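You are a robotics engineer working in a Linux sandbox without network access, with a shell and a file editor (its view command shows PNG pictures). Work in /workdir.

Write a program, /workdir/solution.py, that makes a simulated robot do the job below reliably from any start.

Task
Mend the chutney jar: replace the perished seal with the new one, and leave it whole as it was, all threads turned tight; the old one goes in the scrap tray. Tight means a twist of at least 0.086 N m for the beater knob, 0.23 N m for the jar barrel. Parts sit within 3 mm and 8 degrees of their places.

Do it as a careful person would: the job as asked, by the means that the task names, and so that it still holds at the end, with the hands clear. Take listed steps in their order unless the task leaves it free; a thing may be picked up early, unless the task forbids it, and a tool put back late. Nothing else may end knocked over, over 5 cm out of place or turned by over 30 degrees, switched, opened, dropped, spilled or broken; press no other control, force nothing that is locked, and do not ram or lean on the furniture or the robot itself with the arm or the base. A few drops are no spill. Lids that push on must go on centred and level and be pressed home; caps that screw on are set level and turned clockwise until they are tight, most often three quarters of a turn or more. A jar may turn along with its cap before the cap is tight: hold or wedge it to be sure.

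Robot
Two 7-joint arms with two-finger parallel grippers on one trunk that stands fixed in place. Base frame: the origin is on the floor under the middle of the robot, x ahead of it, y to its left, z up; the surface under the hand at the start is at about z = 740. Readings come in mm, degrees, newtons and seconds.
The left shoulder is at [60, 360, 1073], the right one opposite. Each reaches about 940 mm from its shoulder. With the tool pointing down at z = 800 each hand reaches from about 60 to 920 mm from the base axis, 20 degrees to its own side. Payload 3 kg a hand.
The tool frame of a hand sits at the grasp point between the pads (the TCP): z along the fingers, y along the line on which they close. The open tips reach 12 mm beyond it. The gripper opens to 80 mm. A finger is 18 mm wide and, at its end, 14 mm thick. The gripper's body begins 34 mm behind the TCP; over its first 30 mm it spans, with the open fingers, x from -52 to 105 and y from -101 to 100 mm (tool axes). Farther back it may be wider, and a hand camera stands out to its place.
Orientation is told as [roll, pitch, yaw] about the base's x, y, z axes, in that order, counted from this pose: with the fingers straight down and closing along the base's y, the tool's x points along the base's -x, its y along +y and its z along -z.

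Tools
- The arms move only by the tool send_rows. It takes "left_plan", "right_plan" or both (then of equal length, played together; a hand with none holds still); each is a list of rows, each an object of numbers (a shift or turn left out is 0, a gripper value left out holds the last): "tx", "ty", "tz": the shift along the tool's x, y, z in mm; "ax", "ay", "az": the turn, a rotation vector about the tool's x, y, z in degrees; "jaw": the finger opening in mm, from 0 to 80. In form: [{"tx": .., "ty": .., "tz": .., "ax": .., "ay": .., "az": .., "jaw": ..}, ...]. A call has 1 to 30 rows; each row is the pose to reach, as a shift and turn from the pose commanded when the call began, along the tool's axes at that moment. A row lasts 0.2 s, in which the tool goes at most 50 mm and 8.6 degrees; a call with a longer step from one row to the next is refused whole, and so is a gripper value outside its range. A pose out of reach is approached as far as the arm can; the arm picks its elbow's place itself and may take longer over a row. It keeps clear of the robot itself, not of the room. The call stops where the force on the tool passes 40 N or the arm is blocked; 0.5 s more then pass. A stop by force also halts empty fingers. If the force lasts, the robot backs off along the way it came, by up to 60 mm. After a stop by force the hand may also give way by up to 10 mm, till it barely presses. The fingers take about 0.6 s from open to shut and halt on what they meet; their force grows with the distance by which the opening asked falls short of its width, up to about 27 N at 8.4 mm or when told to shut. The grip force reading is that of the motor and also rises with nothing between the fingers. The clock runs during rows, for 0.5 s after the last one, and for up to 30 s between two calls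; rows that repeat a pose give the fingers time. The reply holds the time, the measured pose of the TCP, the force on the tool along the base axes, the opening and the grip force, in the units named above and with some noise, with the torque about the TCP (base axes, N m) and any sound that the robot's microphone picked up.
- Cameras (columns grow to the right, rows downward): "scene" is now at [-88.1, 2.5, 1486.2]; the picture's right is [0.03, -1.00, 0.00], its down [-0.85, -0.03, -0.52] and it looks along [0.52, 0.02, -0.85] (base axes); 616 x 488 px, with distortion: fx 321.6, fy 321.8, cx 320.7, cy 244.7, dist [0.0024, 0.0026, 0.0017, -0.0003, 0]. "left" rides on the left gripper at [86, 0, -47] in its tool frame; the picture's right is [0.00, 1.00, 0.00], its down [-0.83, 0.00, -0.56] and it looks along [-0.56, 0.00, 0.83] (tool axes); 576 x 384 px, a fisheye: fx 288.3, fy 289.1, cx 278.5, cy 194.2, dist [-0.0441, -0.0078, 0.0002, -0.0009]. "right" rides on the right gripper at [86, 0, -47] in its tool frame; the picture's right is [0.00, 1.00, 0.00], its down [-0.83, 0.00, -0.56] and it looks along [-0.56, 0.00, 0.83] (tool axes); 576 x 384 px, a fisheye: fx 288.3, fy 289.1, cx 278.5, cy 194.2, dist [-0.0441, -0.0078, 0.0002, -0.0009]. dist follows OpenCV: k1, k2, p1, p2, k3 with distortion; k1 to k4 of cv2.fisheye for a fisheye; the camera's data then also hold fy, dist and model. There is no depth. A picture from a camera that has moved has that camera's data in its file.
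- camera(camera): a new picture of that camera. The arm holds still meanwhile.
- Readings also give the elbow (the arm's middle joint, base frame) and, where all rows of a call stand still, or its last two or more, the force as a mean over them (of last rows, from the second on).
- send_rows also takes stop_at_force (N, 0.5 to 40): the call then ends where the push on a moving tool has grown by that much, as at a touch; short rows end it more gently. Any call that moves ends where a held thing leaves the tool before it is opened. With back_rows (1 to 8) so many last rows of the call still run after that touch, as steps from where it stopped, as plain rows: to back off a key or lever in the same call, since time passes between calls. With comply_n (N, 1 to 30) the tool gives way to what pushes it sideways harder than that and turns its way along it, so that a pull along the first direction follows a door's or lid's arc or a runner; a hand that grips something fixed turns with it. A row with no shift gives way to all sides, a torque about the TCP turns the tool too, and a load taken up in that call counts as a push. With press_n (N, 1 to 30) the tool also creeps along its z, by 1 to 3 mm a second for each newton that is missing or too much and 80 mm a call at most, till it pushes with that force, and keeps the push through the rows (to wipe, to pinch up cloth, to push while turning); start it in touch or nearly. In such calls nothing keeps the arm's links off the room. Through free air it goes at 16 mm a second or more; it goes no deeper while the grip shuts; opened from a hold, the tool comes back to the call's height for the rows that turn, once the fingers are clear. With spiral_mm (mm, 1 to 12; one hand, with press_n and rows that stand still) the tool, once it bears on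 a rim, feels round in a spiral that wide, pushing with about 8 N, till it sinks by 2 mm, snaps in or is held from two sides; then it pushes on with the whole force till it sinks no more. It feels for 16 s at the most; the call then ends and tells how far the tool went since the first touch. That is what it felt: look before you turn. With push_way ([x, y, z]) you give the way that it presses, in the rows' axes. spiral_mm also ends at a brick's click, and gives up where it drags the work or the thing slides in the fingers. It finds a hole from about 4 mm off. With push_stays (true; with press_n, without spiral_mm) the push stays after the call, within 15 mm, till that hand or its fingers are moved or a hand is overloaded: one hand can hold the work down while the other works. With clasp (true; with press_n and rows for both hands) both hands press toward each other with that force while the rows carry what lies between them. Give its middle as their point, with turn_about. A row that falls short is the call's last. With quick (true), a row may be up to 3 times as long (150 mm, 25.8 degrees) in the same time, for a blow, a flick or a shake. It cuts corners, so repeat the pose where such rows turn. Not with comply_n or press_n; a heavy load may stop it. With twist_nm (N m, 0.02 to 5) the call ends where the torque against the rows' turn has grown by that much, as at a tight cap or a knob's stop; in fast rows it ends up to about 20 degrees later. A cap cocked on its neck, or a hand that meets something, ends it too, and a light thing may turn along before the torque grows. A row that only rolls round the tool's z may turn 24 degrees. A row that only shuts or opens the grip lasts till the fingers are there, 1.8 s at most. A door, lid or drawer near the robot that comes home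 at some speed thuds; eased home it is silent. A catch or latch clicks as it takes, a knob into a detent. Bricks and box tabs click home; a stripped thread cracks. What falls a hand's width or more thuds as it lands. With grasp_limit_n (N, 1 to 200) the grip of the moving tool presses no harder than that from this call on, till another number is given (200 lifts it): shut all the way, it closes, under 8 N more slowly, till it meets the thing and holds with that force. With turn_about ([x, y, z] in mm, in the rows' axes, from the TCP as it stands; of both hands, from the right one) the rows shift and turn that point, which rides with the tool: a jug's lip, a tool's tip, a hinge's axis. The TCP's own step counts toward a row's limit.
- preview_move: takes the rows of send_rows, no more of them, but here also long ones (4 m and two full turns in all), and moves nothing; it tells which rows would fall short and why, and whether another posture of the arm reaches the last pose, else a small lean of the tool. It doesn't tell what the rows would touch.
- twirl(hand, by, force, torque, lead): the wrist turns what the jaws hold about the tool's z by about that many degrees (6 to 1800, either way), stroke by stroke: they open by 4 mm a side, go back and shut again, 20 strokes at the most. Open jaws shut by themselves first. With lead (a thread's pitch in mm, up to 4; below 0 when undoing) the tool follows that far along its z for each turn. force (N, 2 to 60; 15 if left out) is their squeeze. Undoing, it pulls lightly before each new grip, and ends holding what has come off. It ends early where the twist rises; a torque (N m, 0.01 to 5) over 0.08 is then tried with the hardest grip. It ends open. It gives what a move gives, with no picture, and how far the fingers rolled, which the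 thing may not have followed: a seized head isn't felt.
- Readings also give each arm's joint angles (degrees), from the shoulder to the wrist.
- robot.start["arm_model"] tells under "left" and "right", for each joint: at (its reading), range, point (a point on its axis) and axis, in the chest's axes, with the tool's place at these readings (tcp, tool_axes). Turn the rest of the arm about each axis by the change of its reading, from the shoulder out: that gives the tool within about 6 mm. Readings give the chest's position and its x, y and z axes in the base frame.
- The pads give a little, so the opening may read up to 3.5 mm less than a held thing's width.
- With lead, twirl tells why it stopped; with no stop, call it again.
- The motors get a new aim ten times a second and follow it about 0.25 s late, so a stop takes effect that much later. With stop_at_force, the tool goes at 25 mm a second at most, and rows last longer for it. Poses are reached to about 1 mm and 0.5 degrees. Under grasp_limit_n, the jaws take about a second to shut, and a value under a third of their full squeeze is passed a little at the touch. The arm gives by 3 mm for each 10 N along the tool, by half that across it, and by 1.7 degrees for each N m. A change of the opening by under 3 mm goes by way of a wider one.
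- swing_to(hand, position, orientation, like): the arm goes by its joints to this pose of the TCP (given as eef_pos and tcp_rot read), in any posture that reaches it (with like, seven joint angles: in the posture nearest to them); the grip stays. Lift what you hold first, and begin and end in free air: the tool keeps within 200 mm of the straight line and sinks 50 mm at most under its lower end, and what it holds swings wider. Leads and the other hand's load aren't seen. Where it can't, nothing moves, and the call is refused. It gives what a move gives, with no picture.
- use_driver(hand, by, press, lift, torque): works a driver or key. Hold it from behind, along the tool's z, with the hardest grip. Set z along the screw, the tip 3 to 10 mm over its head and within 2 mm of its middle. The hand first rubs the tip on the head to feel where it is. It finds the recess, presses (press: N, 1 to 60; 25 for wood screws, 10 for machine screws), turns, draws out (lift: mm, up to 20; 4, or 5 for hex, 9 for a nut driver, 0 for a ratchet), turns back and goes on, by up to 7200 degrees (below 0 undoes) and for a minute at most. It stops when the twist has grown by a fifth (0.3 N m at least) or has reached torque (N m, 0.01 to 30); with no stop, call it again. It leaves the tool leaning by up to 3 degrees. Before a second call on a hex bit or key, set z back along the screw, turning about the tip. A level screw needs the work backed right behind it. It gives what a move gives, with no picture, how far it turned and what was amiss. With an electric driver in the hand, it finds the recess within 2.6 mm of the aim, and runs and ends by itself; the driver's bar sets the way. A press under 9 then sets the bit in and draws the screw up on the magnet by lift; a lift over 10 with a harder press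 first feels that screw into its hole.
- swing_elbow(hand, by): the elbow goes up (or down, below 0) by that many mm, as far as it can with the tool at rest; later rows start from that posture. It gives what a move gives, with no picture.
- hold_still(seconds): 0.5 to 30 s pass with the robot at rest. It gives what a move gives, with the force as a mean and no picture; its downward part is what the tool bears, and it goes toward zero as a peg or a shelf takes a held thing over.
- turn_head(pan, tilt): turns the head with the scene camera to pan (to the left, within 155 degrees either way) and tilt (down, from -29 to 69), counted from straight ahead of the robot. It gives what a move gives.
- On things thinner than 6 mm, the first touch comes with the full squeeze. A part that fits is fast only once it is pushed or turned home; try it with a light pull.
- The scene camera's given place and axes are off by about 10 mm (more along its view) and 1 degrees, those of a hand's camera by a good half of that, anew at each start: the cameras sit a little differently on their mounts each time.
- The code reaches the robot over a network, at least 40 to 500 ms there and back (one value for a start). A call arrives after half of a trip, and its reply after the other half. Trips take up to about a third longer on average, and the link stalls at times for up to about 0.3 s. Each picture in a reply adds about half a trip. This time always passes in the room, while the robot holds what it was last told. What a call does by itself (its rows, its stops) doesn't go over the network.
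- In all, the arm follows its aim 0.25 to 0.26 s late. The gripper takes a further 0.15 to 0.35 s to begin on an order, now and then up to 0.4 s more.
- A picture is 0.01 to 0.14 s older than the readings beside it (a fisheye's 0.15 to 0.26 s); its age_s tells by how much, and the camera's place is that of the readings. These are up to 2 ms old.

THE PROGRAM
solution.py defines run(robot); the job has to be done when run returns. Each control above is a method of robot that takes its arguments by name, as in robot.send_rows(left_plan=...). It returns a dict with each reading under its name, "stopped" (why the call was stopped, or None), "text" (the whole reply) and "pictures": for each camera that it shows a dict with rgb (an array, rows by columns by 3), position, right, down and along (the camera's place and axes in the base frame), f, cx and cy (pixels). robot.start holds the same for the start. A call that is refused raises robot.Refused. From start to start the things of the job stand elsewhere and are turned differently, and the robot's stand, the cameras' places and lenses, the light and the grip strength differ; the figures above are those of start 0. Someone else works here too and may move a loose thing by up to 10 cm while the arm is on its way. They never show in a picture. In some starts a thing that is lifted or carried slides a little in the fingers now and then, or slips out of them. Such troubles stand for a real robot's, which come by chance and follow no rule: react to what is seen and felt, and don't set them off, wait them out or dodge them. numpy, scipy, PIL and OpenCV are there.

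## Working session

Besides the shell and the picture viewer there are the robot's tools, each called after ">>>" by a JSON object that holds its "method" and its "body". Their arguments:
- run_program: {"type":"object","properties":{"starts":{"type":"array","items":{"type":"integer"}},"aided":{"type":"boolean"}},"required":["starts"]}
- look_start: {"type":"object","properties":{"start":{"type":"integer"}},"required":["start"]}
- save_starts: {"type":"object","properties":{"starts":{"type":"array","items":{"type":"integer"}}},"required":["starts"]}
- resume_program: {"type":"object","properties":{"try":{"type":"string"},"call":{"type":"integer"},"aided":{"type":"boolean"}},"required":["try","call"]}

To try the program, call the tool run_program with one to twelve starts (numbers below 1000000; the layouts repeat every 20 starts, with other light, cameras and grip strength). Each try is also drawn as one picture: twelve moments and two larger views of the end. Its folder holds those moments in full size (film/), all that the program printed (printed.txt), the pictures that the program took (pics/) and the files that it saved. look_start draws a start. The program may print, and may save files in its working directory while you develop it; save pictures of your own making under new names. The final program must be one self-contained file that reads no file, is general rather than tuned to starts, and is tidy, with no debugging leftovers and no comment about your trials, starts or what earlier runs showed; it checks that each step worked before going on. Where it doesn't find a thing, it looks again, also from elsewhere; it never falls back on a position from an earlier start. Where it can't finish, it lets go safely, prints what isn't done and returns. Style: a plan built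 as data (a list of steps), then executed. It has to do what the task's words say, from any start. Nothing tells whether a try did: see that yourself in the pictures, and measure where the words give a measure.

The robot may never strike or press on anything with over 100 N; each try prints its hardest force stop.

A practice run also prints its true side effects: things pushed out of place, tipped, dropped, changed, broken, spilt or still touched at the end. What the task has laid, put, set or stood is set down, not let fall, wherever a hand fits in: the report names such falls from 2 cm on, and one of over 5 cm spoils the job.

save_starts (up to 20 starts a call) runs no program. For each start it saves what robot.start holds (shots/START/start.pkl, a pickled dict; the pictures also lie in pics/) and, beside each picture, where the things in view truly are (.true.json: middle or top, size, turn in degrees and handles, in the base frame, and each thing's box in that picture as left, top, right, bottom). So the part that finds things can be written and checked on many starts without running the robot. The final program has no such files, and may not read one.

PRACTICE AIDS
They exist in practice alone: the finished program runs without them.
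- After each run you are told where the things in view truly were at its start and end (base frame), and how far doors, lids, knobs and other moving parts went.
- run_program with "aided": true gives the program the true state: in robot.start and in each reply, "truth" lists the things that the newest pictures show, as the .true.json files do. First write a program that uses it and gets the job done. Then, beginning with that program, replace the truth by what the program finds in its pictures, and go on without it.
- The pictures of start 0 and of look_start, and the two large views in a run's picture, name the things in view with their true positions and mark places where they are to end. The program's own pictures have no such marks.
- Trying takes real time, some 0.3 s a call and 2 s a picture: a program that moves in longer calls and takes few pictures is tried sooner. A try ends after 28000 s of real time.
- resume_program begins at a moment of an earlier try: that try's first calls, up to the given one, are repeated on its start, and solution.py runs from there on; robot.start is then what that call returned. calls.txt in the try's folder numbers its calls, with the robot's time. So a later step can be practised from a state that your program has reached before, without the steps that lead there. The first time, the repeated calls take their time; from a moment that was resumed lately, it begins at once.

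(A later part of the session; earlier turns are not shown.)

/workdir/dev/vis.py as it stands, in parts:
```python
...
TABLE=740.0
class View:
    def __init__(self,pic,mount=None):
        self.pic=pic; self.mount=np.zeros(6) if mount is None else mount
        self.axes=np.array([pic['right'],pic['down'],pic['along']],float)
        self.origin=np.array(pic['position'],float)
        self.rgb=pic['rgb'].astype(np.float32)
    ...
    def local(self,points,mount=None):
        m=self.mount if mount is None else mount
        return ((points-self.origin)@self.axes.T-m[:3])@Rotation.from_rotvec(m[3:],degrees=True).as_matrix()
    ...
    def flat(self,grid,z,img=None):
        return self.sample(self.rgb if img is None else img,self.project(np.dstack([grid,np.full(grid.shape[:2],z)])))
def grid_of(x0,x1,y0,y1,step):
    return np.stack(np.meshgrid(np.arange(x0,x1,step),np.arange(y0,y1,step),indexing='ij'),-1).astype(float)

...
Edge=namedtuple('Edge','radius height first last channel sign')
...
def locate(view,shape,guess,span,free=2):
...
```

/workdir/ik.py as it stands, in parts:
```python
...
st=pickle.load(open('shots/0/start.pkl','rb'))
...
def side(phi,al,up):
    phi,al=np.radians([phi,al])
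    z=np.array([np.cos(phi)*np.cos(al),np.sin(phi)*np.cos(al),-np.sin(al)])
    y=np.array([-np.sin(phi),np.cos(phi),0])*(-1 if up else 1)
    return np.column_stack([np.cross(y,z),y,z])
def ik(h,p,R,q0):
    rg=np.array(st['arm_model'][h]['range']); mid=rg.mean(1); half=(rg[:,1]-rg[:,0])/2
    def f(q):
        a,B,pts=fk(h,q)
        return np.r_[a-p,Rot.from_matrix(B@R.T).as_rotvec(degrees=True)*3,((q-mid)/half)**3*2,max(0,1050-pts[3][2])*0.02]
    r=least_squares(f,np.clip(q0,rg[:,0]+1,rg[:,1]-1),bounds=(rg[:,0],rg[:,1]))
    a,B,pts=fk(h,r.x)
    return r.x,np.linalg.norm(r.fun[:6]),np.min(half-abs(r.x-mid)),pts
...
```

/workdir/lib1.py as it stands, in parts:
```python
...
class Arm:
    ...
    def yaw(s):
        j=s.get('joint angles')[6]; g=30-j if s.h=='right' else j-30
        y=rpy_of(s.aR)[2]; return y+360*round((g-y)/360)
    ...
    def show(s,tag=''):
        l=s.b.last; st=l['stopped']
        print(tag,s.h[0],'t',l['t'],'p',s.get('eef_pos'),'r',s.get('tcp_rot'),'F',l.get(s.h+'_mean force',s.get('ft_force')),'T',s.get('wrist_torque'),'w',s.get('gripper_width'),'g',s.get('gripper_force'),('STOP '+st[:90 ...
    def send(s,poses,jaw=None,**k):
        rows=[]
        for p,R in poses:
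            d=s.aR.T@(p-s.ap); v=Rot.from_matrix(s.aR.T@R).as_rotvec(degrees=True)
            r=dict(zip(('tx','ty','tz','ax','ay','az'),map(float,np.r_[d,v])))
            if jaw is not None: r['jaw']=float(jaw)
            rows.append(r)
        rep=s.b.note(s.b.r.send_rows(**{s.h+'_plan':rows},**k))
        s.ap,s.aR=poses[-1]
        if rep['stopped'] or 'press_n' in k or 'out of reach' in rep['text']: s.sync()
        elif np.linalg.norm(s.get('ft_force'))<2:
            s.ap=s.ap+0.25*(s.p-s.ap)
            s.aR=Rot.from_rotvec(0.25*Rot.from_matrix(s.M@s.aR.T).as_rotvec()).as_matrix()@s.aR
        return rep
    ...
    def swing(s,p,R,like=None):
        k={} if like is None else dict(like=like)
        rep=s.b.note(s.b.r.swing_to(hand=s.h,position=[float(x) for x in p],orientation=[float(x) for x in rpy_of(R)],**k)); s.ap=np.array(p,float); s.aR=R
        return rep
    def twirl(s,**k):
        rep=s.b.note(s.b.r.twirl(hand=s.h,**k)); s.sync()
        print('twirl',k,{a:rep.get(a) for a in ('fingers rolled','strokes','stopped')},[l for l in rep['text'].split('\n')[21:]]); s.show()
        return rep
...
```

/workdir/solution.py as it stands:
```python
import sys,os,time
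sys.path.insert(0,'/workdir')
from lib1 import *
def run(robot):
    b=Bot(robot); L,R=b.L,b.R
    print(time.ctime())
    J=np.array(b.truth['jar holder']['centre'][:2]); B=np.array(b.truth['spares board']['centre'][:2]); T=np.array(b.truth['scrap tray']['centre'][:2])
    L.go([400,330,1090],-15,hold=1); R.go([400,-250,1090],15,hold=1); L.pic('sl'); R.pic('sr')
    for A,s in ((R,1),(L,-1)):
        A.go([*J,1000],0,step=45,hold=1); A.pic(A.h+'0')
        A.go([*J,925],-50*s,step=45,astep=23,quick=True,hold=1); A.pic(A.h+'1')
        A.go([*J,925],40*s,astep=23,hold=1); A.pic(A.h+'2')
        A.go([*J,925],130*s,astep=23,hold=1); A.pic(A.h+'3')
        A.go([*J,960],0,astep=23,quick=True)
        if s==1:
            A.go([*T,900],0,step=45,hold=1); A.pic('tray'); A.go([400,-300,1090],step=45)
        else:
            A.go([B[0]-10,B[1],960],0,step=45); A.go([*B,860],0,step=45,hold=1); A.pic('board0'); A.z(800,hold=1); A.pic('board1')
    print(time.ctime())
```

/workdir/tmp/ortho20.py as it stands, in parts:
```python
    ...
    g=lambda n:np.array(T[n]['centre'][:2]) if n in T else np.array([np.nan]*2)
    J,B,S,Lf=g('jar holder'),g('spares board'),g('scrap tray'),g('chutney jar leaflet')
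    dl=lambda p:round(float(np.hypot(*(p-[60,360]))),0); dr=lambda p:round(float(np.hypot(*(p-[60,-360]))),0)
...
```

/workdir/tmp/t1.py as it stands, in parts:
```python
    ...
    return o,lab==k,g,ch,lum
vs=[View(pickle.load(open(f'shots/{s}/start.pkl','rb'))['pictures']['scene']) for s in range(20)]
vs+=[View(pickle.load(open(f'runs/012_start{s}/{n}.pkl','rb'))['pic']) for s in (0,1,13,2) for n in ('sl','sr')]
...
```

```bash
cd /workdir; cat >> dev/vis.py <<'E'
RING=[Edge(29.1,0,-135,135,'blue',1)]
LIDS=RING+[Edge(35,-3,-135,135,'blue',-1)]
def ring3(v,guess):
    tries=[]
    for dz in (-9,-6,-3,0,3,6,9):
        d=guess-v.eye; tries.append(locate(v,LIDS,guess+d/d[2]*dz,14 if not tries else 14))
    return locate(v,RING,max(tries,key=lambda t:t[1])[0],1.0,3)
def calibrate(pics,J,z,verbose=False):
    m=np.zeros(6); J=np.array([*J[:2],z],float); vs=[View(p) for p in pics]; fits=None
    for it in range(2):
        for v in vs: v.mount=m
        fits=[ring3(v,J) if it==0 else locate(v,RING,J,1.0,3) for v in vs]
        loc=[v.local(f[0]) for v,f in zip(vs,fits)]
        def res(x):
            out=[]
            for v,l in zip(vs,loc):
                e=v.local(np.r_[x[6:8],z],x[:6])-l; u=l/np.linalg.norm(l); al=e@u; k=np.linalg.norm(l)/130
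                out+=list((e-al*u)/(0.1*k))+[al/(0.5*k*k)]
            return np.r_[out,x[:3]/4,x[3:6]/0.6]
        r=least_squares(res,np.r_[m,J[:2]]); m=r.x[:6]; J[:2]=r.x[6:8]
    return m,J,r.cost
E
cat > tmp/t2.py <<'E'
import sys; sys.path.insert(0,'dev')
from vis import *
import pickle,os,time
np.set_printoptions(precision=2,suppress=True,linewidth=200)
for s in (0,1,13,2):
  for h in ('right','left'):
    fs=[f'runs/012_start{s}/{h}{i}.pkl' for i in range(4)]
    if not all(map(os.path.exists,fs)): continue
    D=[pickle.load(open(f,'rb')) for f in fs]
    T=[t for t in D[1]['truth'] if 'lid' in t['name']][0]['centre']; t0=time.time()
    m,J,c=calibrate([d['pic'] for d in D],T,870.5)
    print(s,h,'mount',m,'J',J,'true',T[:2],'cost',round(c,1),round(time.time()-t0,1))
    print('     ',np.array([locate(View(d['pic'],m),RING,J,2)[0][:2]-J[:2] for d in D]).round(2).tolist(), np.array([locate(View(d['pic'],m),RING,J,2,3)[0][2]-J[2] for d in D]).round(2).tolist())
    if h=='left':
        for n in ('board0','board1'):
            d=pickle.load(open(f'runs/012_start{s}/{n}.pkl','rb')); T=[t for t in d['truth'] if 'new seal' in t['name']][0]['centre']
            SE=[Edge(9.75,9,90,270,'red',-1),Edge(9.75,0,-80,80,'red',-1)]
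            print('     ',n,T,locate(View(d['pic'],m),SE,[*T[:2],756],15),locate(View(d['pic'],m),SE,[*T[:2],756],15,3))
E
python3 tmp/t2.py
```

```text
0 right mount [ -1.71  -0.16 -10.78   0.83   0.76   0.58] J [464.61 -62.56 870.5 ] true [465.0, -62.0] cost 7.0 1.1
      [[0.05, -0.07], [0.04, -0.02], [-0.15, -0.04], [0.03, 0.07]] [0.25, 0.01, 0.18, -0.21]
0 left mount [ 5.27 -0.77 -3.89  0.5   0.25 -0.1 ] J [464.58 -62.33 870.5 ] true [465.0, -62.0] cost 9.4 1.1
      [[0.0, 0.02], [-0.12, 0.04], [0.19, -0.24], [0.1, 0.25]] [0.2, -0.42, 0.35, 0.1]
      board0 [555.0, 230.0, 760.0] (array([554.67, 229.48, 756.  ]), np.float64(0.7570596848240018)) (array([558.23, 229.21, 750.14]), np.float64(0.7697733138964589))
      board1 [555.0, 230.0, 760.0] (array([554.8 , 229.58, 756.  ]), np.float64(0.7471334182739083)) (array([557.24, 229.49, 753.49]), np.float64(0.7592235374324388))
1 right mount [-3.55 -1.9   3.22 -0.45  0.   -0.11] J [599.59 134.25 870.5 ] true [600.0, 134.0] cost 9.4 1.1
      [[0.01, -0.01], [-0.13, -0.08], [0.16, 0.29], [0.15, -0.21]] [-0.3, -0.13, 0.28, -0.14]
1 left mount [ 1.02  1.39  0.47 -0.29 -0.16 -0.16] J [599.87 134.02 870.5 ] true [600.0, 134.0] cost 1.4 1.1
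      [[-0.05, -0.03], [-0.0, 0.12], [-0.04, -0.07], [0.05, 0.06]] [0.3, -0.22, 0.11, 0.01]
      board0 [540.0, 417.0, 760.0] (array([538.99, 416.96, 756.  ]), np.float64(0.7428471620552973)) (array([544.19, 416.92, 747.4 ]), np.float64(0.7627922147233404))
      board1 [540.0, 417.0, 760.0] (array([539.18, 416.87, 756.  ]), np.float64(0.7319221778473507)) (array([541.84, 416.84, 753.28]), np.float64(0.7461975691250223))
13 right mount [ 0.75 -0.51 -9.01  0.34  0.03  0.16] J [411.59  96.64 870.5 ] true [412.0, 97.0] cost 10.4 1.1
      [[0.01, -0.0], [-0.15, -0.08], [0.15, 0.3], [0.17, -0.22]] [0.26, -0.02, 0.0, -0.1]
13 left mount [ 0.87  2.29  8.29 -0.09  0.36  0.23] J [411.46  96.77 870.5 ] true [412.0, 97.0] cost 6.1 1.1
      [[0.14, -0.03], [-0.09, 0.03], [0.03, -0.18], [0.15, 0.13]] [-1.05, 0.22, -0.1, 0.11]
      board0 [523.0, 405.0, 760.0] (array([521.84, 405.01, 756.  ]), np.float64(0.7412875468616473)) (array([525.83, 405.05, 749.07]), np.float64(0.7607093237690664))
      board1 [523.0, 405.0, 760.0] (array([521.42, 404.5 , 756.  ]), np.float64(0.7427744406004404)) (array([523.56, 404.49, 753.82]), np.float64(0.7581486297805268))
2 right mount [-2.05  8.07 -0.36  1.06 -0.23  0.03] J [762.08 -70.5  870.5 ] true [762.0, -71.0] cost 6.6 1.1
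      [[-0.05, -0.05], [0.08, -0.08], [-0.17, -0.0], [0.1, -0.01]] [1.02, -0.07, -0.06, 0.24]
```

```bash
cd /workdir; cat > tmp/t3.py <<'E'
import sys; sys.path.insert(0,'.')
from ik import *
np.set_printoptions(suppress=True,precision=0,linewidth=220)
Js=[(465,-62),(600,134),(762,-71),(650,-94),(726,-49),(641,-42),(701,121),(550,73),(612,9),(412,97),(566,-35),(473,-5),(694,79)]
print(st['arm_model']['right']['range'])
for h,s in (('right',1),('left',-1)):
    for J in Js:
        b=np.degrees(np.arctan2(J[1]+360*s,J[0]-60))*s
        for phi in (min(b+35,85),min(b+20,75)):
            R=side(phi*s,8,1); out=[]
            q0=np.array([-10*s,52,35*s,110,90*s,50,22*s],float)
            for back in (10,100):
                p=np.array([*J,812])-R[:,2]*back
                r=ik(h,p,R,q0); out.append(r)
            r=out[0]
            print(h,J,round(phi),r[0],'err',round(r[1]),round(out[1][1]),'marg',round(r[2]),round(out[1][2]),'elbow',r[3][3],out[1][3][3],'wr',r[3][5],r[3][6])
E
python3 tmp/t3.py; grep -n "swing\|elbow" runs/011_start5/solution.py runs/011_start5/printed.txt | head
```

```text
[[-164.0, 164.0], [-99.0, 99.0], [-164.0, 164.0], [6.0, 174.0], [-164.0, 164.0], [-33.0, 179.0], [-209.0, 119.0]]
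right (465, -62) 71 [-40.  51.  51. 140. 112.  46. -12.] err 0 0 marg 34 24 elbow [ 316. -488. 1231.] [ 259. -545. 1254.] wr [ 417. -260.  927.] [ 430. -165.  827.]
right (465, -62) 56 [-43.  55.  53. 144. 133.  51. -30.] err 0 0 marg 30 18 elbow [ 317. -507. 1211.] [ 248. -587. 1213.] wr [ 389. -257.  917.] [ 405. -153.  827.]
right (600, 134) 77 [  0.  60.  39.  98. 111.  40.  11.] err 0 0 marg 39 45 elbow [ 365. -308. 1178.] [ 356. -380. 1210.] wr [540. -61. 928.] [576.  28. 827.]
right (600, 134) 62 [ -3.  61.  44. 101. 137.  39. -12.] err 0 0 marg 27 30 elbow [ 368. -319. 1173.] [ 356. -390. 1208.] wr [523. -54. 927.] [550.  37. 827.]
right (762, -71) 57 [-16.  61.  37.  92. 110.  40.  15.] err 0 0 marg 38 44 elbow [ 371. -396. 1166.] [ 342. -464. 1201.] wr [ 634. -230.  926.] [ 703. -163.  827.]
right (762, -71) 42 [-19.  63.  43.  95. 136.  36.  -9.] err 0 0 marg 28 30 elbow [ 370. -409. 1162.] [ 338. -475. 1201.] wr [ 622. -218.  928.] [ 682. -144.  827.]
right (650, -94) 59 [-30.  55.  45. 116. 113.  43.   1.] err 0 0 marg 44 46 elbow [ 342. -459. 1205.] [ 299. -517. 1232.] wr [ 546. -268.  929.] [ 594. -188.  827.]
right (650, -94) 44 [-33.  57.  48. 119. 138.  45. -20.] err 0 0 marg 26 32 elbow [ 341. -470. 1198.] [ 295. -529. 1224.] wr [ 525. -257.  924.] [ 572. -170.  827.]
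right (726, -49) 60 [-17.  60.  39.  98. 111.  40.  11.] err 0 0 marg 39 45 elbow [ 367. -399. 1176.] [ 338. -465. 1209.] wr [ 610. -216.  928.] [ 672. -143.  827.]
right (726, -49) 45 [-20.  61.  44. 101. 137.  38. -12.] err 0 0 marg 27 30 elbow [ 367. -411. 1172.] [ 334. -476. 1207.] wr [ 595. -205.  927.] [ 649. -126.  827.]
right (641, -42) 64 [-24.  56.  44. 113. 113.  42.   2.] err 0 0 marg 43 48 elbow [ 353. -428. 1201.] [ 316. -490. 1228.] wr [ 548. -222.  929.] [ 593. -140.  827.]
right (641, -42) 49 [-27.  58.  47. 116. 138.  44. -18.] err 0 0 marg 26 31 elbow [ 353. -438. 1195.] [ 314. -502. 1222.] wr [ 528. -213.  925.] [ 569. -124.  827.]
right (701, 121) 72 [  6.  65.  32.  81. 107.  39.  22.] err 0 0 marg 34 41 elbow [ 369. -284. 1144.] [ 366. -360. 1186.] wr [607. -62. 923.] [667.  17. 827.]
right (701, 121) 57 [  2.  67.  40.  84. 133.  33.  -3.] err 0 0 marg 31 30 elbow [ 373. -297. 1141.] [ 366. -373. 1187.] wr [594. -51. 929.] [641.  30. 827.]
right (550, 73) 76 [-12.  55.  44. 115. 113.  43.   1.] err 0 0 marg 44 47 elbow [ 359. -367. 1203.] [ 336. -436. 1230.] wr [ 501. -124.  929.] [525. -33. 827.]
right (550, 73) 61 [-15.  57.  48. 118. 138.  44. -19.] err 0 0 marg 26 31 elbow [ 362. -377. 1197.] [ 337. -448. 1222.] wr [ 478. -119.  924.] [498. -23. 827.]
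right (612, 9) 69 [-19.  56.  44. 113. 113.  42.   2.] err 0 0 marg 43 48 elbow [ 358. -400. 1201.] [ 327. -466. 1228.] wr [ 535. -179.  929.] [573. -93. 827.]
right (612, 9) 54 [-21.  58.  47. 116. 138.  44. -18.] err 0 0 marg 26 31 elbow [ 359. -411. 1194.] [ 326. -478. 1221.] wr [ 514. -171.  925.] [548. -79. 827.]
right (412, 97) 85 [-13.  53.  49. 129. 118.  45.  -9.] err 0 0 marg 45 34 elbow [ 352. -363. 1220.] [ 329. -441. 1240.] wr [ 408. -106.  928.] [403. -12. 827.]
right (412, 97) 72 [-15.  55.  51. 132. 137.  49. -25.] err 0 0 marg 27 29 elbow [ 356. -373. 1210.] [ 333. -457. 1223.] wr [ 385. -108.  921.] [379.  -7. 827.]
right (566, -35) 68 [-28.  53.  47. 124. 114.  44.  -4.] err 0 0 marg 46 39 elbow [ 341. -444. 1217.] [ 299. -507. 1240.] wr [ 495. -225.  929.] [ 525. -136.  827.]
right (566, -35) 53 [-31.  56.  50. 128. 137.  47. -23.] err 0 0 marg 27 32 elbow [ 342. -456. 1207.] [ 298. -525. 1225.] wr [ 470. -218.  922.] [ 500. -122.  827.]
right (473, -5) 76 [-29.  52.  49. 134. 113.  46.  -9.] err 0 0 marg 40 30 elbow [ 337. -440. 1227.] [ 293. -508. 1247.] wr [ 436. -205.  928.] [ 446. -111.  827.]
right (473, -5) 61 [-32.  55.  52. 138. 135.  50. -27.] err 0 0 marg 29 24 elbow [ 340. -456. 1212.] [ 292. -537. 1220.] wr [ 408. -202.  920.] [ 420. -100.  827.]
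right (694, 79) 70 [ -1.  62.  36.  89. 109.  40.  16.] err 0 0 marg 37 43 elbow [ 372. -320. 1161.] [ 360. -393. 1197.] wr [ 600. -103.  926.] [656. -23. 827.]
right (694, 79) 55 [ -5.  64.  42.  92. 135.  35.  -8.] err 0 0 marg 29 30 elbow [ 375. -333. 1156.] [ 359. -405. 1197.] wr [586. -93. 928.] [631. -10. 827.]
left (465, -62) 81 [ 118.   99.  -61.  136. -164.  102.   75.] err 0 0 marg 0 0 elbow [-17.  55. 985.] [  1.  49. 992.] wr [348. 134. 864.] [448.  46. 827.]
left (465, -62) 66 [ 122.   88.  -60.  138. -164.   83.   69.] err 0 0 marg 0 0 elbow [ -46.   52. 1044.] [ -51.   53. 1077.] wr [305.  97. 873.] [421.  38. 827.]
left (600, 134) 58 [  94.   99.  -62.  136. -164.  102.   75.] err 0 0 marg 0 0 elbow [111.  50. 985.] [130.  51. 992.] wr [415. 267. 864.] [542. 226. 827.]
left (600, 134) 43 [  98.   88.  -60.  138. -164.   83.   69.] err 0 0 marg 0 1 elbow [  85.   36. 1044.] [  78.   34. 1072.] wr [390. 216. 873.] [520. 208. 827.]
left (762, -71) 67 [   2.   99.   45.   38. -110.  -33. -138.] err 26 6 marg 0 0 elbow [361. 290. 966.] [372. 387. 982.] wr [688. 157. 794.] [695.  26. 837.]
left (762, -71) 52 [  79.   99.  -71.   84. -164.   58.   69.] err 15 11 marg 0 0 elbow [193.  72. 997.] [137.  52. 995.] wr [559.  38. 857.] [689.  12. 818.]
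left (650, -94) 73 [ -10.   97.   52.   67. -111.  -33. -156.] err 0 21 marg 0 0 elbow [374. 347. 985.] [114.  49. 990.] wr [617. 133. 763.] [617.  10. 827.]
left (650, -94) 58 [  98.   99.  -69.  106. -164.   68.   73.] err 8 1 marg 0 0 elbow [ 93.  45. 994.] [ 48.  44. 991.] wr [462.  38. 858.] [589.  -2. 822.]
left (726, -49) 67 [  -7.   99.   53.   50. -119.  -33. -142.] err 9 27 marg 0 0 elbow [370. 334. 974.] [166.  62. 992.] wr [675. 178. 781.] [676.  49. 832.]
left (726, -49) 52 [  86.   99.  -70.   96. -164.   63.   71.] err 11 6 marg 0 0 elbow [156.  58. 996.] [107.  47. 993.] wr [524.  62. 857.] [655.  35. 820.]
left (641, -42) 70 [  93.   99.  -66.  113. -164.   90.   72.] err 20 16 marg 0 0 elbow [117.  49. 991.] [110.  49. 988.] wr [476. 123. 847.] [594.  59. 816.]
left (641, -42) 55 [ 100.   99.  -68.  114. -164.   71.   75.] err 3 0 marg 0 0 elbow [ 79.  44. 992.] [  44.   41. 1004.] wr [448.  81. 861.] [577.  47. 825.]
left (701, 121) 55 [  82.   99.  -65.  117. -164.   93.   73.] err 17 12 marg 0 0 elbow [179.  67. 990.] [175.  67. 987.] wr [502. 242. 850.] [632. 208. 818.]
left (701, 121) 40 [  89.   99.  -67.  119. -164.   73.   76.] err 0 0 marg 0 0 elbow [140.  54. 991.] [ 114.   43. 1016.] wr [484. 193. 862.] [618. 192. 827.]
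left (550, 73) 65 [ 103.   97.  -60.  139. -164.  104.   74.] err 0 0 marg 0 0 elbow [ 63.  44. 992.] [ 86.  43. 998.] wr [385. 230. 866.] [505. 172. 827.]
left (550, 73) 50 [ 106.   85.  -58.  141. -164.   85.   67.] err 0 0 marg 0 2 elbow [  37.   35. 1055.] [  26.   35. 1074.] wr [353. 183. 876.] [480. 157. 827.]
left (612, 9) 67 [  97.   99.  -64.  123. -164.   96.   73.] err 12 7 marg 0 0 elbow [ 97.  47. 988.] [ 99.  48. 986.] wr [445. 170. 854.] [565. 109. 821.]
left (612, 9) 52 [ 104.   96.  -65.  125. -164.   76.   74.] err 0 0 marg 0 0 elbow [  58.   41. 1004.] [  37.   37. 1033.] wr [416. 125. 865.] [546.  95. 827.]
left (412, 97) 72 [ 112.   86.  -50.  159. -162.  118.   65.] err 0 0 marg 2 3 elbow [  -2.   41. 1042.] [  55.   37. 1024.] wr [270. 271. 879.] [378. 200. 827.]
left (412, 97) 57 [ 120.   76.  -48.  161. -155.   96.   63.] err 0 0 marg 9 3 elbow [ -48.   52. 1094.] [ -63.   57. 1075.] wr [232. 229. 882.] [352. 188. 827.]
left (566, -35) 73 [ 104.   99.  -64.  125. -164.   97.   74.] err 10 5 marg 0 0 elbow [ 59.  45. 988.] [ 63.  45. 985.] wr [416. 141. 855.] [530.  69. 822.]
left (566, -35) 58 [ 110.   95.  -64.  127. -164.   77.   74.] err 0 0 marg 0 0 elbow [  21.   42. 1011.] [   3.   40. 1040.] wr [382.  99. 867.] [508.  57. 827.]
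left (473, -5) 76 [ 115.   96.  -59.  141. -164.  106.   73.] err 0 0 marg 0 0 elbow [ -4.  49. 998.] [  23.   43. 1004.] wr [342. 181. 868.] [447. 101. 827.]
left (473, -5) 61 [ 118.   83.  -57.  144. -164.   87.   66.] err 0 0 marg 0 3 elbow [ -29.   46. 1067.] [ -40.   49. 1079.] wr [302. 141. 878.] [421.  91. 827.]
left (694, 79) 59 [  84.   99.  -66.  115. -164.   91.   72.] err 18 14 marg 0 0 elbow [166.  63. 990.] [162.  61. 988.] wr [502. 211. 849.] [630. 170. 817.]
left (694, 79) 44 [  91.   99.  -67.  117. -164.   72.   76.] err 2 0 marg 0 0 elbow [129.  51. 992.] [  98.   42. 1011.] wr [481. 164. 862.] [615. 154. 826.]
```

```bash
cd /workdir; cat > dev/mech.py <<'E'
import numpy as np, cv2, pickle, time
from collections import namedtuple
from scipy import ndimage
from scipy.spatial.transform import Rotation
from vis import *
FLIP=np.diag([-1.,1,-1])
def axes_of(rpy): return Rotation.from_euler('xyz',rpy,degrees=True).as_matrix()@FLIP
def angles_of(axes): return Rotation.from_matrix(axes@FLIP).as_euler('xyz',degrees=True)
def sideways(heading,dip):
    h,d=np.radians([heading,dip]); z=np.array([np.cos(h)*np.cos(d),np.sin(h)*np.cos(d),-np.sin(d)]); y=np.array([np.sin(h),-np.cos(h),0])
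    return np.column_stack([np.cross(y,z),y,z])
class Log:
    def __init__(s,robot):
        s.r=robot; s.start=robot.start; s.Refused=robot.Refused; s.truth={}; s.n=0; s.tag=''; s.note(s.start); s.t0=time.time()
    def note(s,rep):
        for x in rep.get('truth') or []:
            o=s.truth.get(x['name']); s.truth[x['name']]=x
    def __getattr__(s,name):
        def call(**k):
            rep=getattr(s.r,name)(**k); s.n+=1; s.note(rep)
            if name=='camera':
                pickle.dump(dict(pic=rep['pictures'][k['camera']],truth=rep.get('truth'),all=dict(s.truth),rep=s.last,cam=k['camera'],mount=getattr(s,'mounts',{}).get(k['camera'])),open(f'{s.n:03d}_{s.tag.replace(" ","_")}.pkl','wb'))
                print(s.n,'camera',k['camera'],s.tag); return rep
            if 't' in rep:
                s.last={a:b for a,b in rep.items() if a not in('pictures',)}
                h=k.get('hand') or ('left' if 'left_plan' in k else 'right'); g=lambda a:rep.get(h+'_'+a)
                o={a:b for a,b in k.items() if 'plan' not in a and a not in('hand','like','orientation','position')}
                print(s.n,name[:5],h[0],o or '','t',rep['t'],'p',g('eef_pos'),'r',g('tcp_rot'),'F',g('mean force') or g('ft_force'),'Tz',g('wrist_torque')[2],'w',g('gripper_width'),g('gripper_force'),*[f'{a}={rep[a]}' for a in ('heard','fingers rolled','strokes','stopped') if rep.get(a)],*(['REACH'] if 'out of reach' in rep['text'] else []))
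            return rep
        return call
    def tr(s,*names): print('      TRUTH',[(n,t['centre'],t['yaw'],t['tilt']) for n,t in s.truth.items() if 'centre' in t and (not names or any(x in n for x in names))])
class Arm:
    def __init__(s,robot,hand):
        s.robot,s.hand=robot,hand; s.side=1 if hand=='left' else -1; s.shoulder=np.array([60.,360*s.side]); s.mount=None; s.reply=robot.start; s.rebase()
    def read(s,k): return np.array(s.reply[f'{s.hand}_{k}'],float)
    @property
    def place(s): return s.read('eef_pos')
    @property
    def width(s): return float(s.read('gripper_width'))
    @property
    def yaw(s):
        j=s.read('joint angles'); near=s.side*(j[6]-j[0]-j[2]); y=angles_of(s.axes)[2]
        return y+360*round((near-y)/360)
    def rebase(s): s.aim,s.axes=s.place,axes_of(s.read('tcp_rot'))
    def play(s,poses,jaw=None,**opt):
        for i in range(0,len(poses),30):
            rows=[]
            for p,R in poses[i:i+30]:
                v=np.r_[s.axes.T@(p-s.aim),Rotation.from_matrix(s.axes.T@R).as_rotvec(degrees=True)]
                rows.append(dict(zip(('tx','ty','tz','ax','ay','az'),map(float,v)),**({} if jaw is None else {'jaw':float(jaw)})))
            s.reply=s.robot.send_rows(**{s.hand+'_plan':rows},**opt); s.aim,s.axes=p,R
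            if s.reply['stopped'] or 'out of reach' in s.reply['text']: s.rebase(); return False
            if 'press_n' in opt: s.rebase()
            elif np.linalg.norm(s.read('ft_force'))<2:
                s.aim=s.aim+0.25*(s.place-s.aim)
                s.axes=Rotation.from_rotvec(0.25*Rotation.from_matrix(axes_of(s.read('tcp_rot'))@s.axes.T).as_rotvec()).as_matrix()@s.axes
        return True
    def go(s,xy=None,z=None,yaw=None,jaw=None,step=40,hold=0,exact=False,**opt):
        if exact: s.aim=s.place
        goal=np.array([*(s.aim[:2] if xy is None else xy[:2]),s.aim[2] if z is None else z],float)
        a0=angles_of(s.axes); turn=np.zeros(3) if yaw is None else np.array([0,0,yaw])-[a0[0],a0[1],s.yaw]
        per=24 if abs(turn[2])>30 else 8
        n=int(max(1,np.ceil(np.linalg.norm(goal-s.aim)/step),np.ceil(np.linalg.norm(turn)/per)))
        if per>8: opt['quick']=True
        return s.play([(s.aim+(goal-s.aim)*i/n,axes_of(a0+turn*i/n) if yaw is not None else s.axes) for i in [*range(1,n+1),*[n]*hold]],jaw,**opt)
    def jaw(s,w,**opt): s.play([(s.aim,s.axes)],w,**opt); return s.width
    def swing(s,p,R,like):
        s.reply=s.robot.swing_to(hand=s.hand,position=list(map(float,p)),orientation=list(map(float,angles_of(R))),like=like); s.aim,s.axes=np.array(p,float),R
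    def twirl(s,**k):
        s.reply=s.robot.twirl(hand=s.hand,**k); s.rebase(); print('   TEXT',[l for l in s.reply['text'].split('\n') if not l.startswith(('left_','right_','chest','head','t:','truth'))][:6]); return s.reply
    def pic(s,tag):
        s.robot.tag=tag; return s.robot.camera(camera=s.hand)['pictures'][s.hand]
    def span(s,xy): return np.linalg.norm(np.asarray(xy)[...,:2]-s.shoulder,axis=-1)
Part=namedtuple('Part','name key seat height grip width opening')
LID=Part('lid','jar lid',859,39,33,21,44); BARREL=Part('barrel','barrel',778,88,72,67,80); KNOB=Part('knob','knob',817,18,18,22,36)
BEATER=Part('beater','wire beater',809,12,13,22,50); BRASS=Part('brass','thrust',803,6,12.8,23.5,38); NYLON=Part('nylon','nylon',797,6,12.8,27.5,42)
OLD=Part('old','perished',788,9,13,19.5,34); NEW=Part('new','new seal',788,9,13,19.5,34)
G=grid_of(240,1000,-620,620,4)
def table_mask(v):
    o=v.flat(G,TABLE); seen=o.max(-1)>3
    l=np.log(cv2.GaussianBlur(o,(0,0),1.0)+6)
    mid=seen&(G[...,0]>480)&(G[...,0]<800)&(abs(G[...,1])<450)
    d=l-np.median(l[mid],0); lum=d.mean(-1); ch=np.linalg.norm(d-lum[...,None],axis=-1)
    g=np.sqrt(sum(ndimage.sobel(l[...,c],a)**2 for c in range(3) for a in (0,1))/3)/8
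    m=ndimage.binary_opening(seen&(g<0.035)&(ch<0.1)&(lum>-0.9)&(lum<0.5),iterations=2)
    lab,n=ndimage.label(m); m=lab==np.argmax(np.bincount(lab[mid&m]))
    m=ndimage.binary_closing(m,iterations=2)
    white=ndimage.binary_opening(ndimage.binary_closing((lum>0.4)&(ch<0.25)&(G[...,0]>550)&(abs(G[...,1])<540),iterations=3),iterations=13)
    return m,white
class Job:
    def __init__(s,robot):
        s.robot=robot; s.L,s.R=Arm(robot,'left'),Arm(robot,'right'); s.spot={}; robot.mounts={}
    def T(s,key):
        c=[t for n,t in s.robot.truth.items() if key in n and 'centre' in t and not('beater' in key and 'knob' in n)]
        return c[0]
    def xy(s,key): return np.array(s.T(key)['centre'][:2],float)
    def rest(s,a):
        a.go(z=max(a.aim[2],960)); a.go([430,380*a.side],1080,0,jaw=80)
    def survey(s):
        for a in (s.L,s.R): a.go(z=1080); s.rest(a)
        s.robot.tag='scene'; v=View(s.robot.camera(camera='scene')['pictures']['scene'])
        s.table,s.white=table_mask(v); s.J=s.xy('holder'); s.tray=s.xy('scrap tray'); s.board=s.xy('new seal')
        s.A,s.H=sorted((s.L,s.R),key=lambda a:a.span(s.J))
        d=lambda p:np.linalg.norm(G-p,axis=-1)
        clear=ndimage.distance_transform_edt(s.table)*4; tall=ndimage.distance_transform_edt(~s.white)*4
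        ok=(s.A.span(G)<750)&(s.A.span(G)>330)&(tall>130)&(d(s.J)>150)&(abs(G[...,1])<430)
        def choose(name,m,cost): 
            i=np.unravel_index(np.argmin(np.where(m,cost,1e9)),m.shape); assert m[i],name; s.spot[name]=G[i]; return G[i]
        for name in ('knob','beater','brass','nylon'):
            p=choose(name,ok&(clear>50),d(s.J)); ok&=d(p)>80
        p=choose('lid',ok&(clear>60)&np.all([d(q)>105 for q in s.spot.values()],0),d(s.J))
        p=choose('barrel',ok&(clear>60)&np.all([d(q)>155 for q in [*s.spot.values(),s.tray,s.board]],0),d(s.J))
        print('main',s.A.hand,'J',s.J,'spots',s.spot)
    def calib(s,a):
        pics=[]
        a.go(s.J,1000,0,hold=1); pics.append(a.pic('cal0')); s.J=s.xy('jar lid')
        for y in (50,-40,-130):
            a.go(s.J,925,y*a.side,hold=1); pics.append(a.pic('cal'))
        a.mount,J,c=calibrate(pics,s.J,870.5); s.robot.mounts[a.hand]=a.mount; print('calib',a.hand,a.mount.round(2),J.round(2),c); s.J=J[:2]
    def lid_off(s):
        A,H=s.A,s.H; to=s.J-H.shoulder; head=min(abs(np.degrees(np.arctan2(to[1],to[0])))+32,85 if H.hand=='right' else 70)*-H.side
        R=sideways(head,8); p=np.r_[s.J,811]-10*R[:,2]
        A.go(s.J,940,head-180*np.sign(head),jaw=44)
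        H.swing(p-90*R[:,2]+[0,0,70],R,[-15,55,42,110,105,45,10])
        H.go(p-70*R[:,2],(p-70*R[:,2])[2]); H.go(p,p[2],step=15,exact=True); H.jaw(0)
        A.go(z=910); A.go(s.J,892,exact=True,step=8); A.jaw(0); A.go(z=904,step=2); A.go(z=925,step=10,hold=2)
        H.jaw(80); H.go(p-70*R[:,2],(p-70*R[:,2])[2],step=20); H.go(p-90*R[:,2],p[2]+80); H.swing([430,380*H.side,1080],axes_of([0,0,0]),[0,0,0,120,0,60,0])
        A.go(yaw=0,hold=1); A.pic('held lid'); s.robot.tr()
        s.put(A,LID,s.spot['lid'],TABLE,925)
    def put(s,a,part,xy,floor,travel=None,yaw=0):
        if travel: a.go(z=travel)
        a.go(xy,yaw=yaw,step=30); z=floor+part.grip
        a.go(xy,z+5,step=25); a.go(xy,z-3,step=1,stop_at_force=2)
        a.jaw(part.opening); a.go(z=floor+part.height+55,hold=1); a.pic('put '+part.name); s.robot.tr(part.key)
    def over(s,a,part,xy,floor,yaw=0,travel=860):
        if np.linalg.norm(a.aim[:2]-xy)>5:
            a.go(z=max(a.aim[2],travel)); a.go(xy,max(travel,floor+part.height+55),yaw,jaw=part.opening)
        a.go(xy,floor+part.height+55,yaw,jaw=part.opening,hold=1); a.pic('see '+part.name); s.robot.tr(part.key)
    def grip(s,a,part,xy,floor,yaw=None):
        a.go(xy,floor+part.height+16,yaw,jaw=part.opening); a.go(xy,floor+part.grip,exact=True,step=5); return a.jaw(0)
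    def unscrew(s,part,by,lead,force,clear):
        A=s.A; s.over(A,part,s.J,part.seat,travel=920); s.grip(A,part,s.J if part is BARREL else s.xy(part.key),part.seat)
        for i in range(6):
            r=A.twirl(by=by,force=force,lead=lead); s.robot.tr(part.key,'holder')
            if 'come off' in r['text']: break
        A.go(z=A.aim[2]+12,step=3); A.go(z=clear,step=15); A.go(yaw=0,hold=1); A.pic('held '+part.name); s.robot.tr()
        s.put(A,part,s.spot[part.name],TABLE)
    def lift_off(s,part):
        A=s.A; s.over(A,part,s.J,part.seat); yaw=0
        if part is BEATER: yaw=s.byaw=(s.T(part.key)['yaw']+90)%90-45
        s.grip(A,part,s.xy(part.key),part.seat,yaw)
        A.go(z=827+part.grip+3,step=4); A.go(z=860,hold=1); A.pic('held '+part.name); s.robot.tr(part.key,'foot')
        if part is not OLD: s.put(A,part,s.spot[part.name],TABLE,yaw=yaw)
    def relay(s,a,b,part):
        d=lambda p:np.linalg.norm(G-p,axis=-1); clear=ndimage.distance_transform_edt(s.table)*4; tall=ndimage.distance_transform_edt(~s.white)*4
        m=(a.span(G)<760)&(b.span(G)<760)&(clear>28)&(tall>130)&(d(s.J)>130)&(d(s.spot['barrel'])>150)&(d(s.spot['lid'])>85)&np.all([d(q)>62 for q in s.spot.values()],0)
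        i=np.unravel_index(np.argmin(np.where(m,d(s.J),1e9)),m.shape); assert m[i]; p=G[i]; print('relay',p)
        s.put(a,part,p,TABLE); s.rest(a); s.pick(b,part,p,TABLE)
    def pick(s,a,part,xy,floor,yaw=0,travel=860):
        s.over(a,part,xy,floor,yaw,travel); n=s.xy(part.key)
        if np.linalg.norm(n-xy)>8: print('MOVED',xy,n); s.over(a,part,n,floor,yaw,travel); n=s.xy(part.key)
        s.grip(a,part,n,floor); a.go(z=a.aim[2]+12,step=4,hold=1); a.pic('lifted '+part.name); a.go(z=travel,step=25)
    def scrap(s):
        a=s.A
        if a.span(s.tray)>770: s.relay(a,s.H,OLD); a=s.H
        a.go(s.tray,880,hold=1); a.pic('tray'); s.put(a,OLD,s.xy('scrap tray'),744)
        if a is s.H: s.rest(a)
    def insert(s,a,part,yaw=0):
        a.go(s.J,yaw=yaw,step=30); a.go(s.J,827+part.grip+25,hold=1); a.pic('over '+part.name); s.robot.tr(part.key,'foot')
        z=827+part.grip; J=s.axis()
        off=s.xy(part.key)-a.place[:2]; print('off',off)
        if np.linalg.norm(off)>1.2: J=J-off
        a.go(J,z+10,step=8); a.go(J,z+3,step=4,exact=True); 
        a.go(J,z-5 if part is not KNOB else z-9,step=1,exact=True,stop_at_force=2); s.robot.tr(part.key,'foot')
        if part is KNOB: return
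        if a.place[2]>z-2.5:
            print('MISS'); a.go(hold=3,press_n=6,spiral_mm=3)
        a.go(z=part.seat+part.grip+3,step=3,stop_at_force=4); a.go(z=part.seat+part.grip-2,step=1,stop_at_force=2)
        a.jaw(part.opening); a.go(z=part.seat+part.height+55,hold=1); a.pic('on '+part.name); s.robot.tr(part.key,'foot')
    def axis(s): return s.J
    def screw(s,part,lead,torque,force):
        A=s.A
        for i in range(6):
            r=A.twirl(by=1800 if part is KNOB else 1080,force=force,lead=lead,torque=torque); s.robot.tr(part.key,'holder','beater')
            if r['stopped'] and 'twist' in r['stopped'] or r['fingers rolled']<100: break
            if i>=2: break
        A.jaw(part.opening); A.go(z=part.seat+part.height+55); A.go(yaw=0,hold=1); A.pic('on '+part.name)
    def run(s):
        s.survey(); s.calib(s.A); s.lid_off(); A=s.A
        s.unscrew(BARREL,-1080,-3,40,925)
        s.unscrew(KNOB,-1800,-1,20,865)
        for p in (BEATER,BRASS,NYLON,OLD): s.lift_off(p)
        A.go(z=870,hold=1); A.pic('bare')
        s.scrap()
        if A.span(s.board)>770:
            s.rest(A); s.pick(s.H,NEW,s.board,756); s.relay(s.H,A,NEW)
        else: s.pick(A,NEW,s.board,756)
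        s.insert(A,NEW)
        for p in (NYLON,BRASS,BEATER,KNOB):
            y=s.byaw if p is BEATER else 0
            s.pick(A,p,s.spot[p.name],TABLE,y); s.insert(A,p,y)
        s.screw(KNOB,1,0.12,20)
        s.pick(A,BARREL,s.spot['barrel'],TABLE,travel=925); A.go(s.J,step=30,hold=1); A.pic('over barrel'); s.robot.tr('barrel','foot')
        off=s.xy('barrel')-A.place[:2]; J=s.J-(off if np.linalg.norm(off)>1.2 else 0)
        A.go(J,870,step=10,stop_at_force=4); A.go(J,864,exact=True,step=3); A.go(J,852,exact=True,step=1,stop_at_force=3); s.robot.tr('barrel','foot')
        s.screw(BARREL,3,0.35,40)
        s.pick(A,LID,s.spot['lid'],TABLE,travel=925); A.go(s.J,step=30,hold=1); A.pic('over lid'); s.robot.tr('lid','barrel')
        off=s.xy('jar lid')-A.place[:2]; J=s.J-(off if np.linalg.norm(off)>1.2 else 0)
        A.go(J,910,step=8); A.go(J,903,exact=True,step=3); A.go(J,886,exact=True,step=1,stop_at_force=3); s.robot.tr('lid')
        A.go(z=A.aim[2]-12,step=1,stop_at_force=18); s.robot.tr('lid'); A.jaw(44); A.go(z=940,hold=1); A.pic('on lid'); s.rest(A)
        s.robot.tag='end'; s.robot.camera(camera='scene'); s.robot.tr()
E
cat > solution.py <<'E'
import sys,time,traceback
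sys.path.insert(0,'/workdir/dev')
from mech import *
def run(robot):
    print(time.ctime())
    try: Job(Log(robot)).run()
    except Exception: print(traceback.format_exc())
    print(time.ctime())
E
python3 - <<'E'
import pickle,glob
n=set()
for f in glob.glob('/workdir/runs/01[01]_start5/*.pkl'):
    for t in pickle.load(open(f,'rb'))['truth'] or []:
        if t['name'] not in n: n.add(t['name']); print(t)
E
grep -h "twirl" runs/009_start5/printed.txt runs/010_start5/printed.txt | cut -c1-500
```

```text
{'name': 'jar holder', 'centre': [641.0, -42.0, 754.0], 'size': [128.0, 128.0, 28.0], 'yaw': -88.0, 'tilt': 0, 'foot_top_z': [740.0, 768.0]}
{'name': 'jar foot', 'centre': [636.0, -43.0, 790.0], 'size': [84.0, 80.0, 73.0], 'yaw': -88.0, 'tilt': 0, 'foot_top_z': [754.0, 827.0]}
{'name': 'new seal', 'centre': [638.0, 229.0, 760.0], 'size': [19.0, 20.0, 9.0], 'yaw': -114.0, 'tilt': 0, 'foot_top_z': [756.0, 765.0]}
{'name': 'nylon washer', 'centre': [640.0, -42.0, 800.0], 'size': [27.0, 28.0, 6.0], 'yaw': -88.0, 'tilt': 0, 'foot_top_z': [797.0, 803.0]}
{'name': 'thrust washer', 'centre': [640.0, -42.0, 806.0], 'size': [23.0, 24.0, 6.0], 'yaw': -88.0, 'tilt': 0, 'foot_top_z': [803.0, 809.0]}
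{'name': 'wire beater', 'centre': [640.0, -42.0, 815.0], 'size': [52.0, 52.0, 12.0], 'yaw': -88.0, 'tilt': 0, 'foot_top_z': [809.0, 821.0]}
{'name': 'jar barrel', 'centre': [511.0, -192.0, 784.0], 'size': [68.0, 69.0, 88.0], 'yaw': 90.0, 'tilt': 0, 'foot_top_z': [740.0, 828.0]}
{'name': 'chutney jar lid', 'centre': [519.0, 88.0, 759.0], 'size': [70.0, 70.0, 39.0], 'yaw': -88.0, 'tilt': 0, 'foot_top_z': [740.0, 779.0]}
{'name': 'perished seal', 'centre': [640.0, -42.0, 792.0], 'size': [19.0, 20.0, 9.0], 'yaw': -88.0, 'tilt': 0, 'foot_top_z': [788.0, 797.0]}
{'name': 'scrap', 'top': [648.0, -307.0, 744.0], 'size': [104.0, 84.0], 'yaw': -87.0}
{'name': 'scrap tray', 'centre': [648.0, -307.0, 751.0], 'size': [110.0, 90.0, 22.0], 'yaw': -87.0, 'tilt': 0, 'foot_top_z': [740.0, 762.0]}
{'name': 'spares board', 'centre': [638.0, 229.0, 751.0], 'size': [90.0, 90.0, 22.0], 'yaw': -114.0, 'tilt': 0, 'foot_top_z': [740.0, 762.0]}
{'name': 'chutney jar leaflet', 'centre': [840.0, 234.0, 873.0], 'size': [420.0, 193.0, 265.0], 'yaw': -85.0, 'tilt': 0, 'foot_top_z': [740.0, 1005.0]}
{'name': 'beater knob', 'centre': [640.0, -42.0, 826.0], 'size': [23.0, 23.0, 18.0], 'yaw': -88.0, 'tilt': 0, 'foot_top_z': [817.0, 835.0]}
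twirl {'by': -1080, 'force': 20, 'lead': -3} {'fingers rolled': -770.0, 'strokes': 5, 'stopped': 'it has come off its thread and is still held'} ['strokes: 5', 'stopped: it has come off its thread and is still held']
twirl {'by': -1800, 'force': 25, 'lead': -1} {'fingers rolled': -930.0, 'strokes': 6, 'stopped': None} ['head pan, tilt: [-3.1, 53.1]', 'fingers rolled: -930.0', 'strokes: 6']
```

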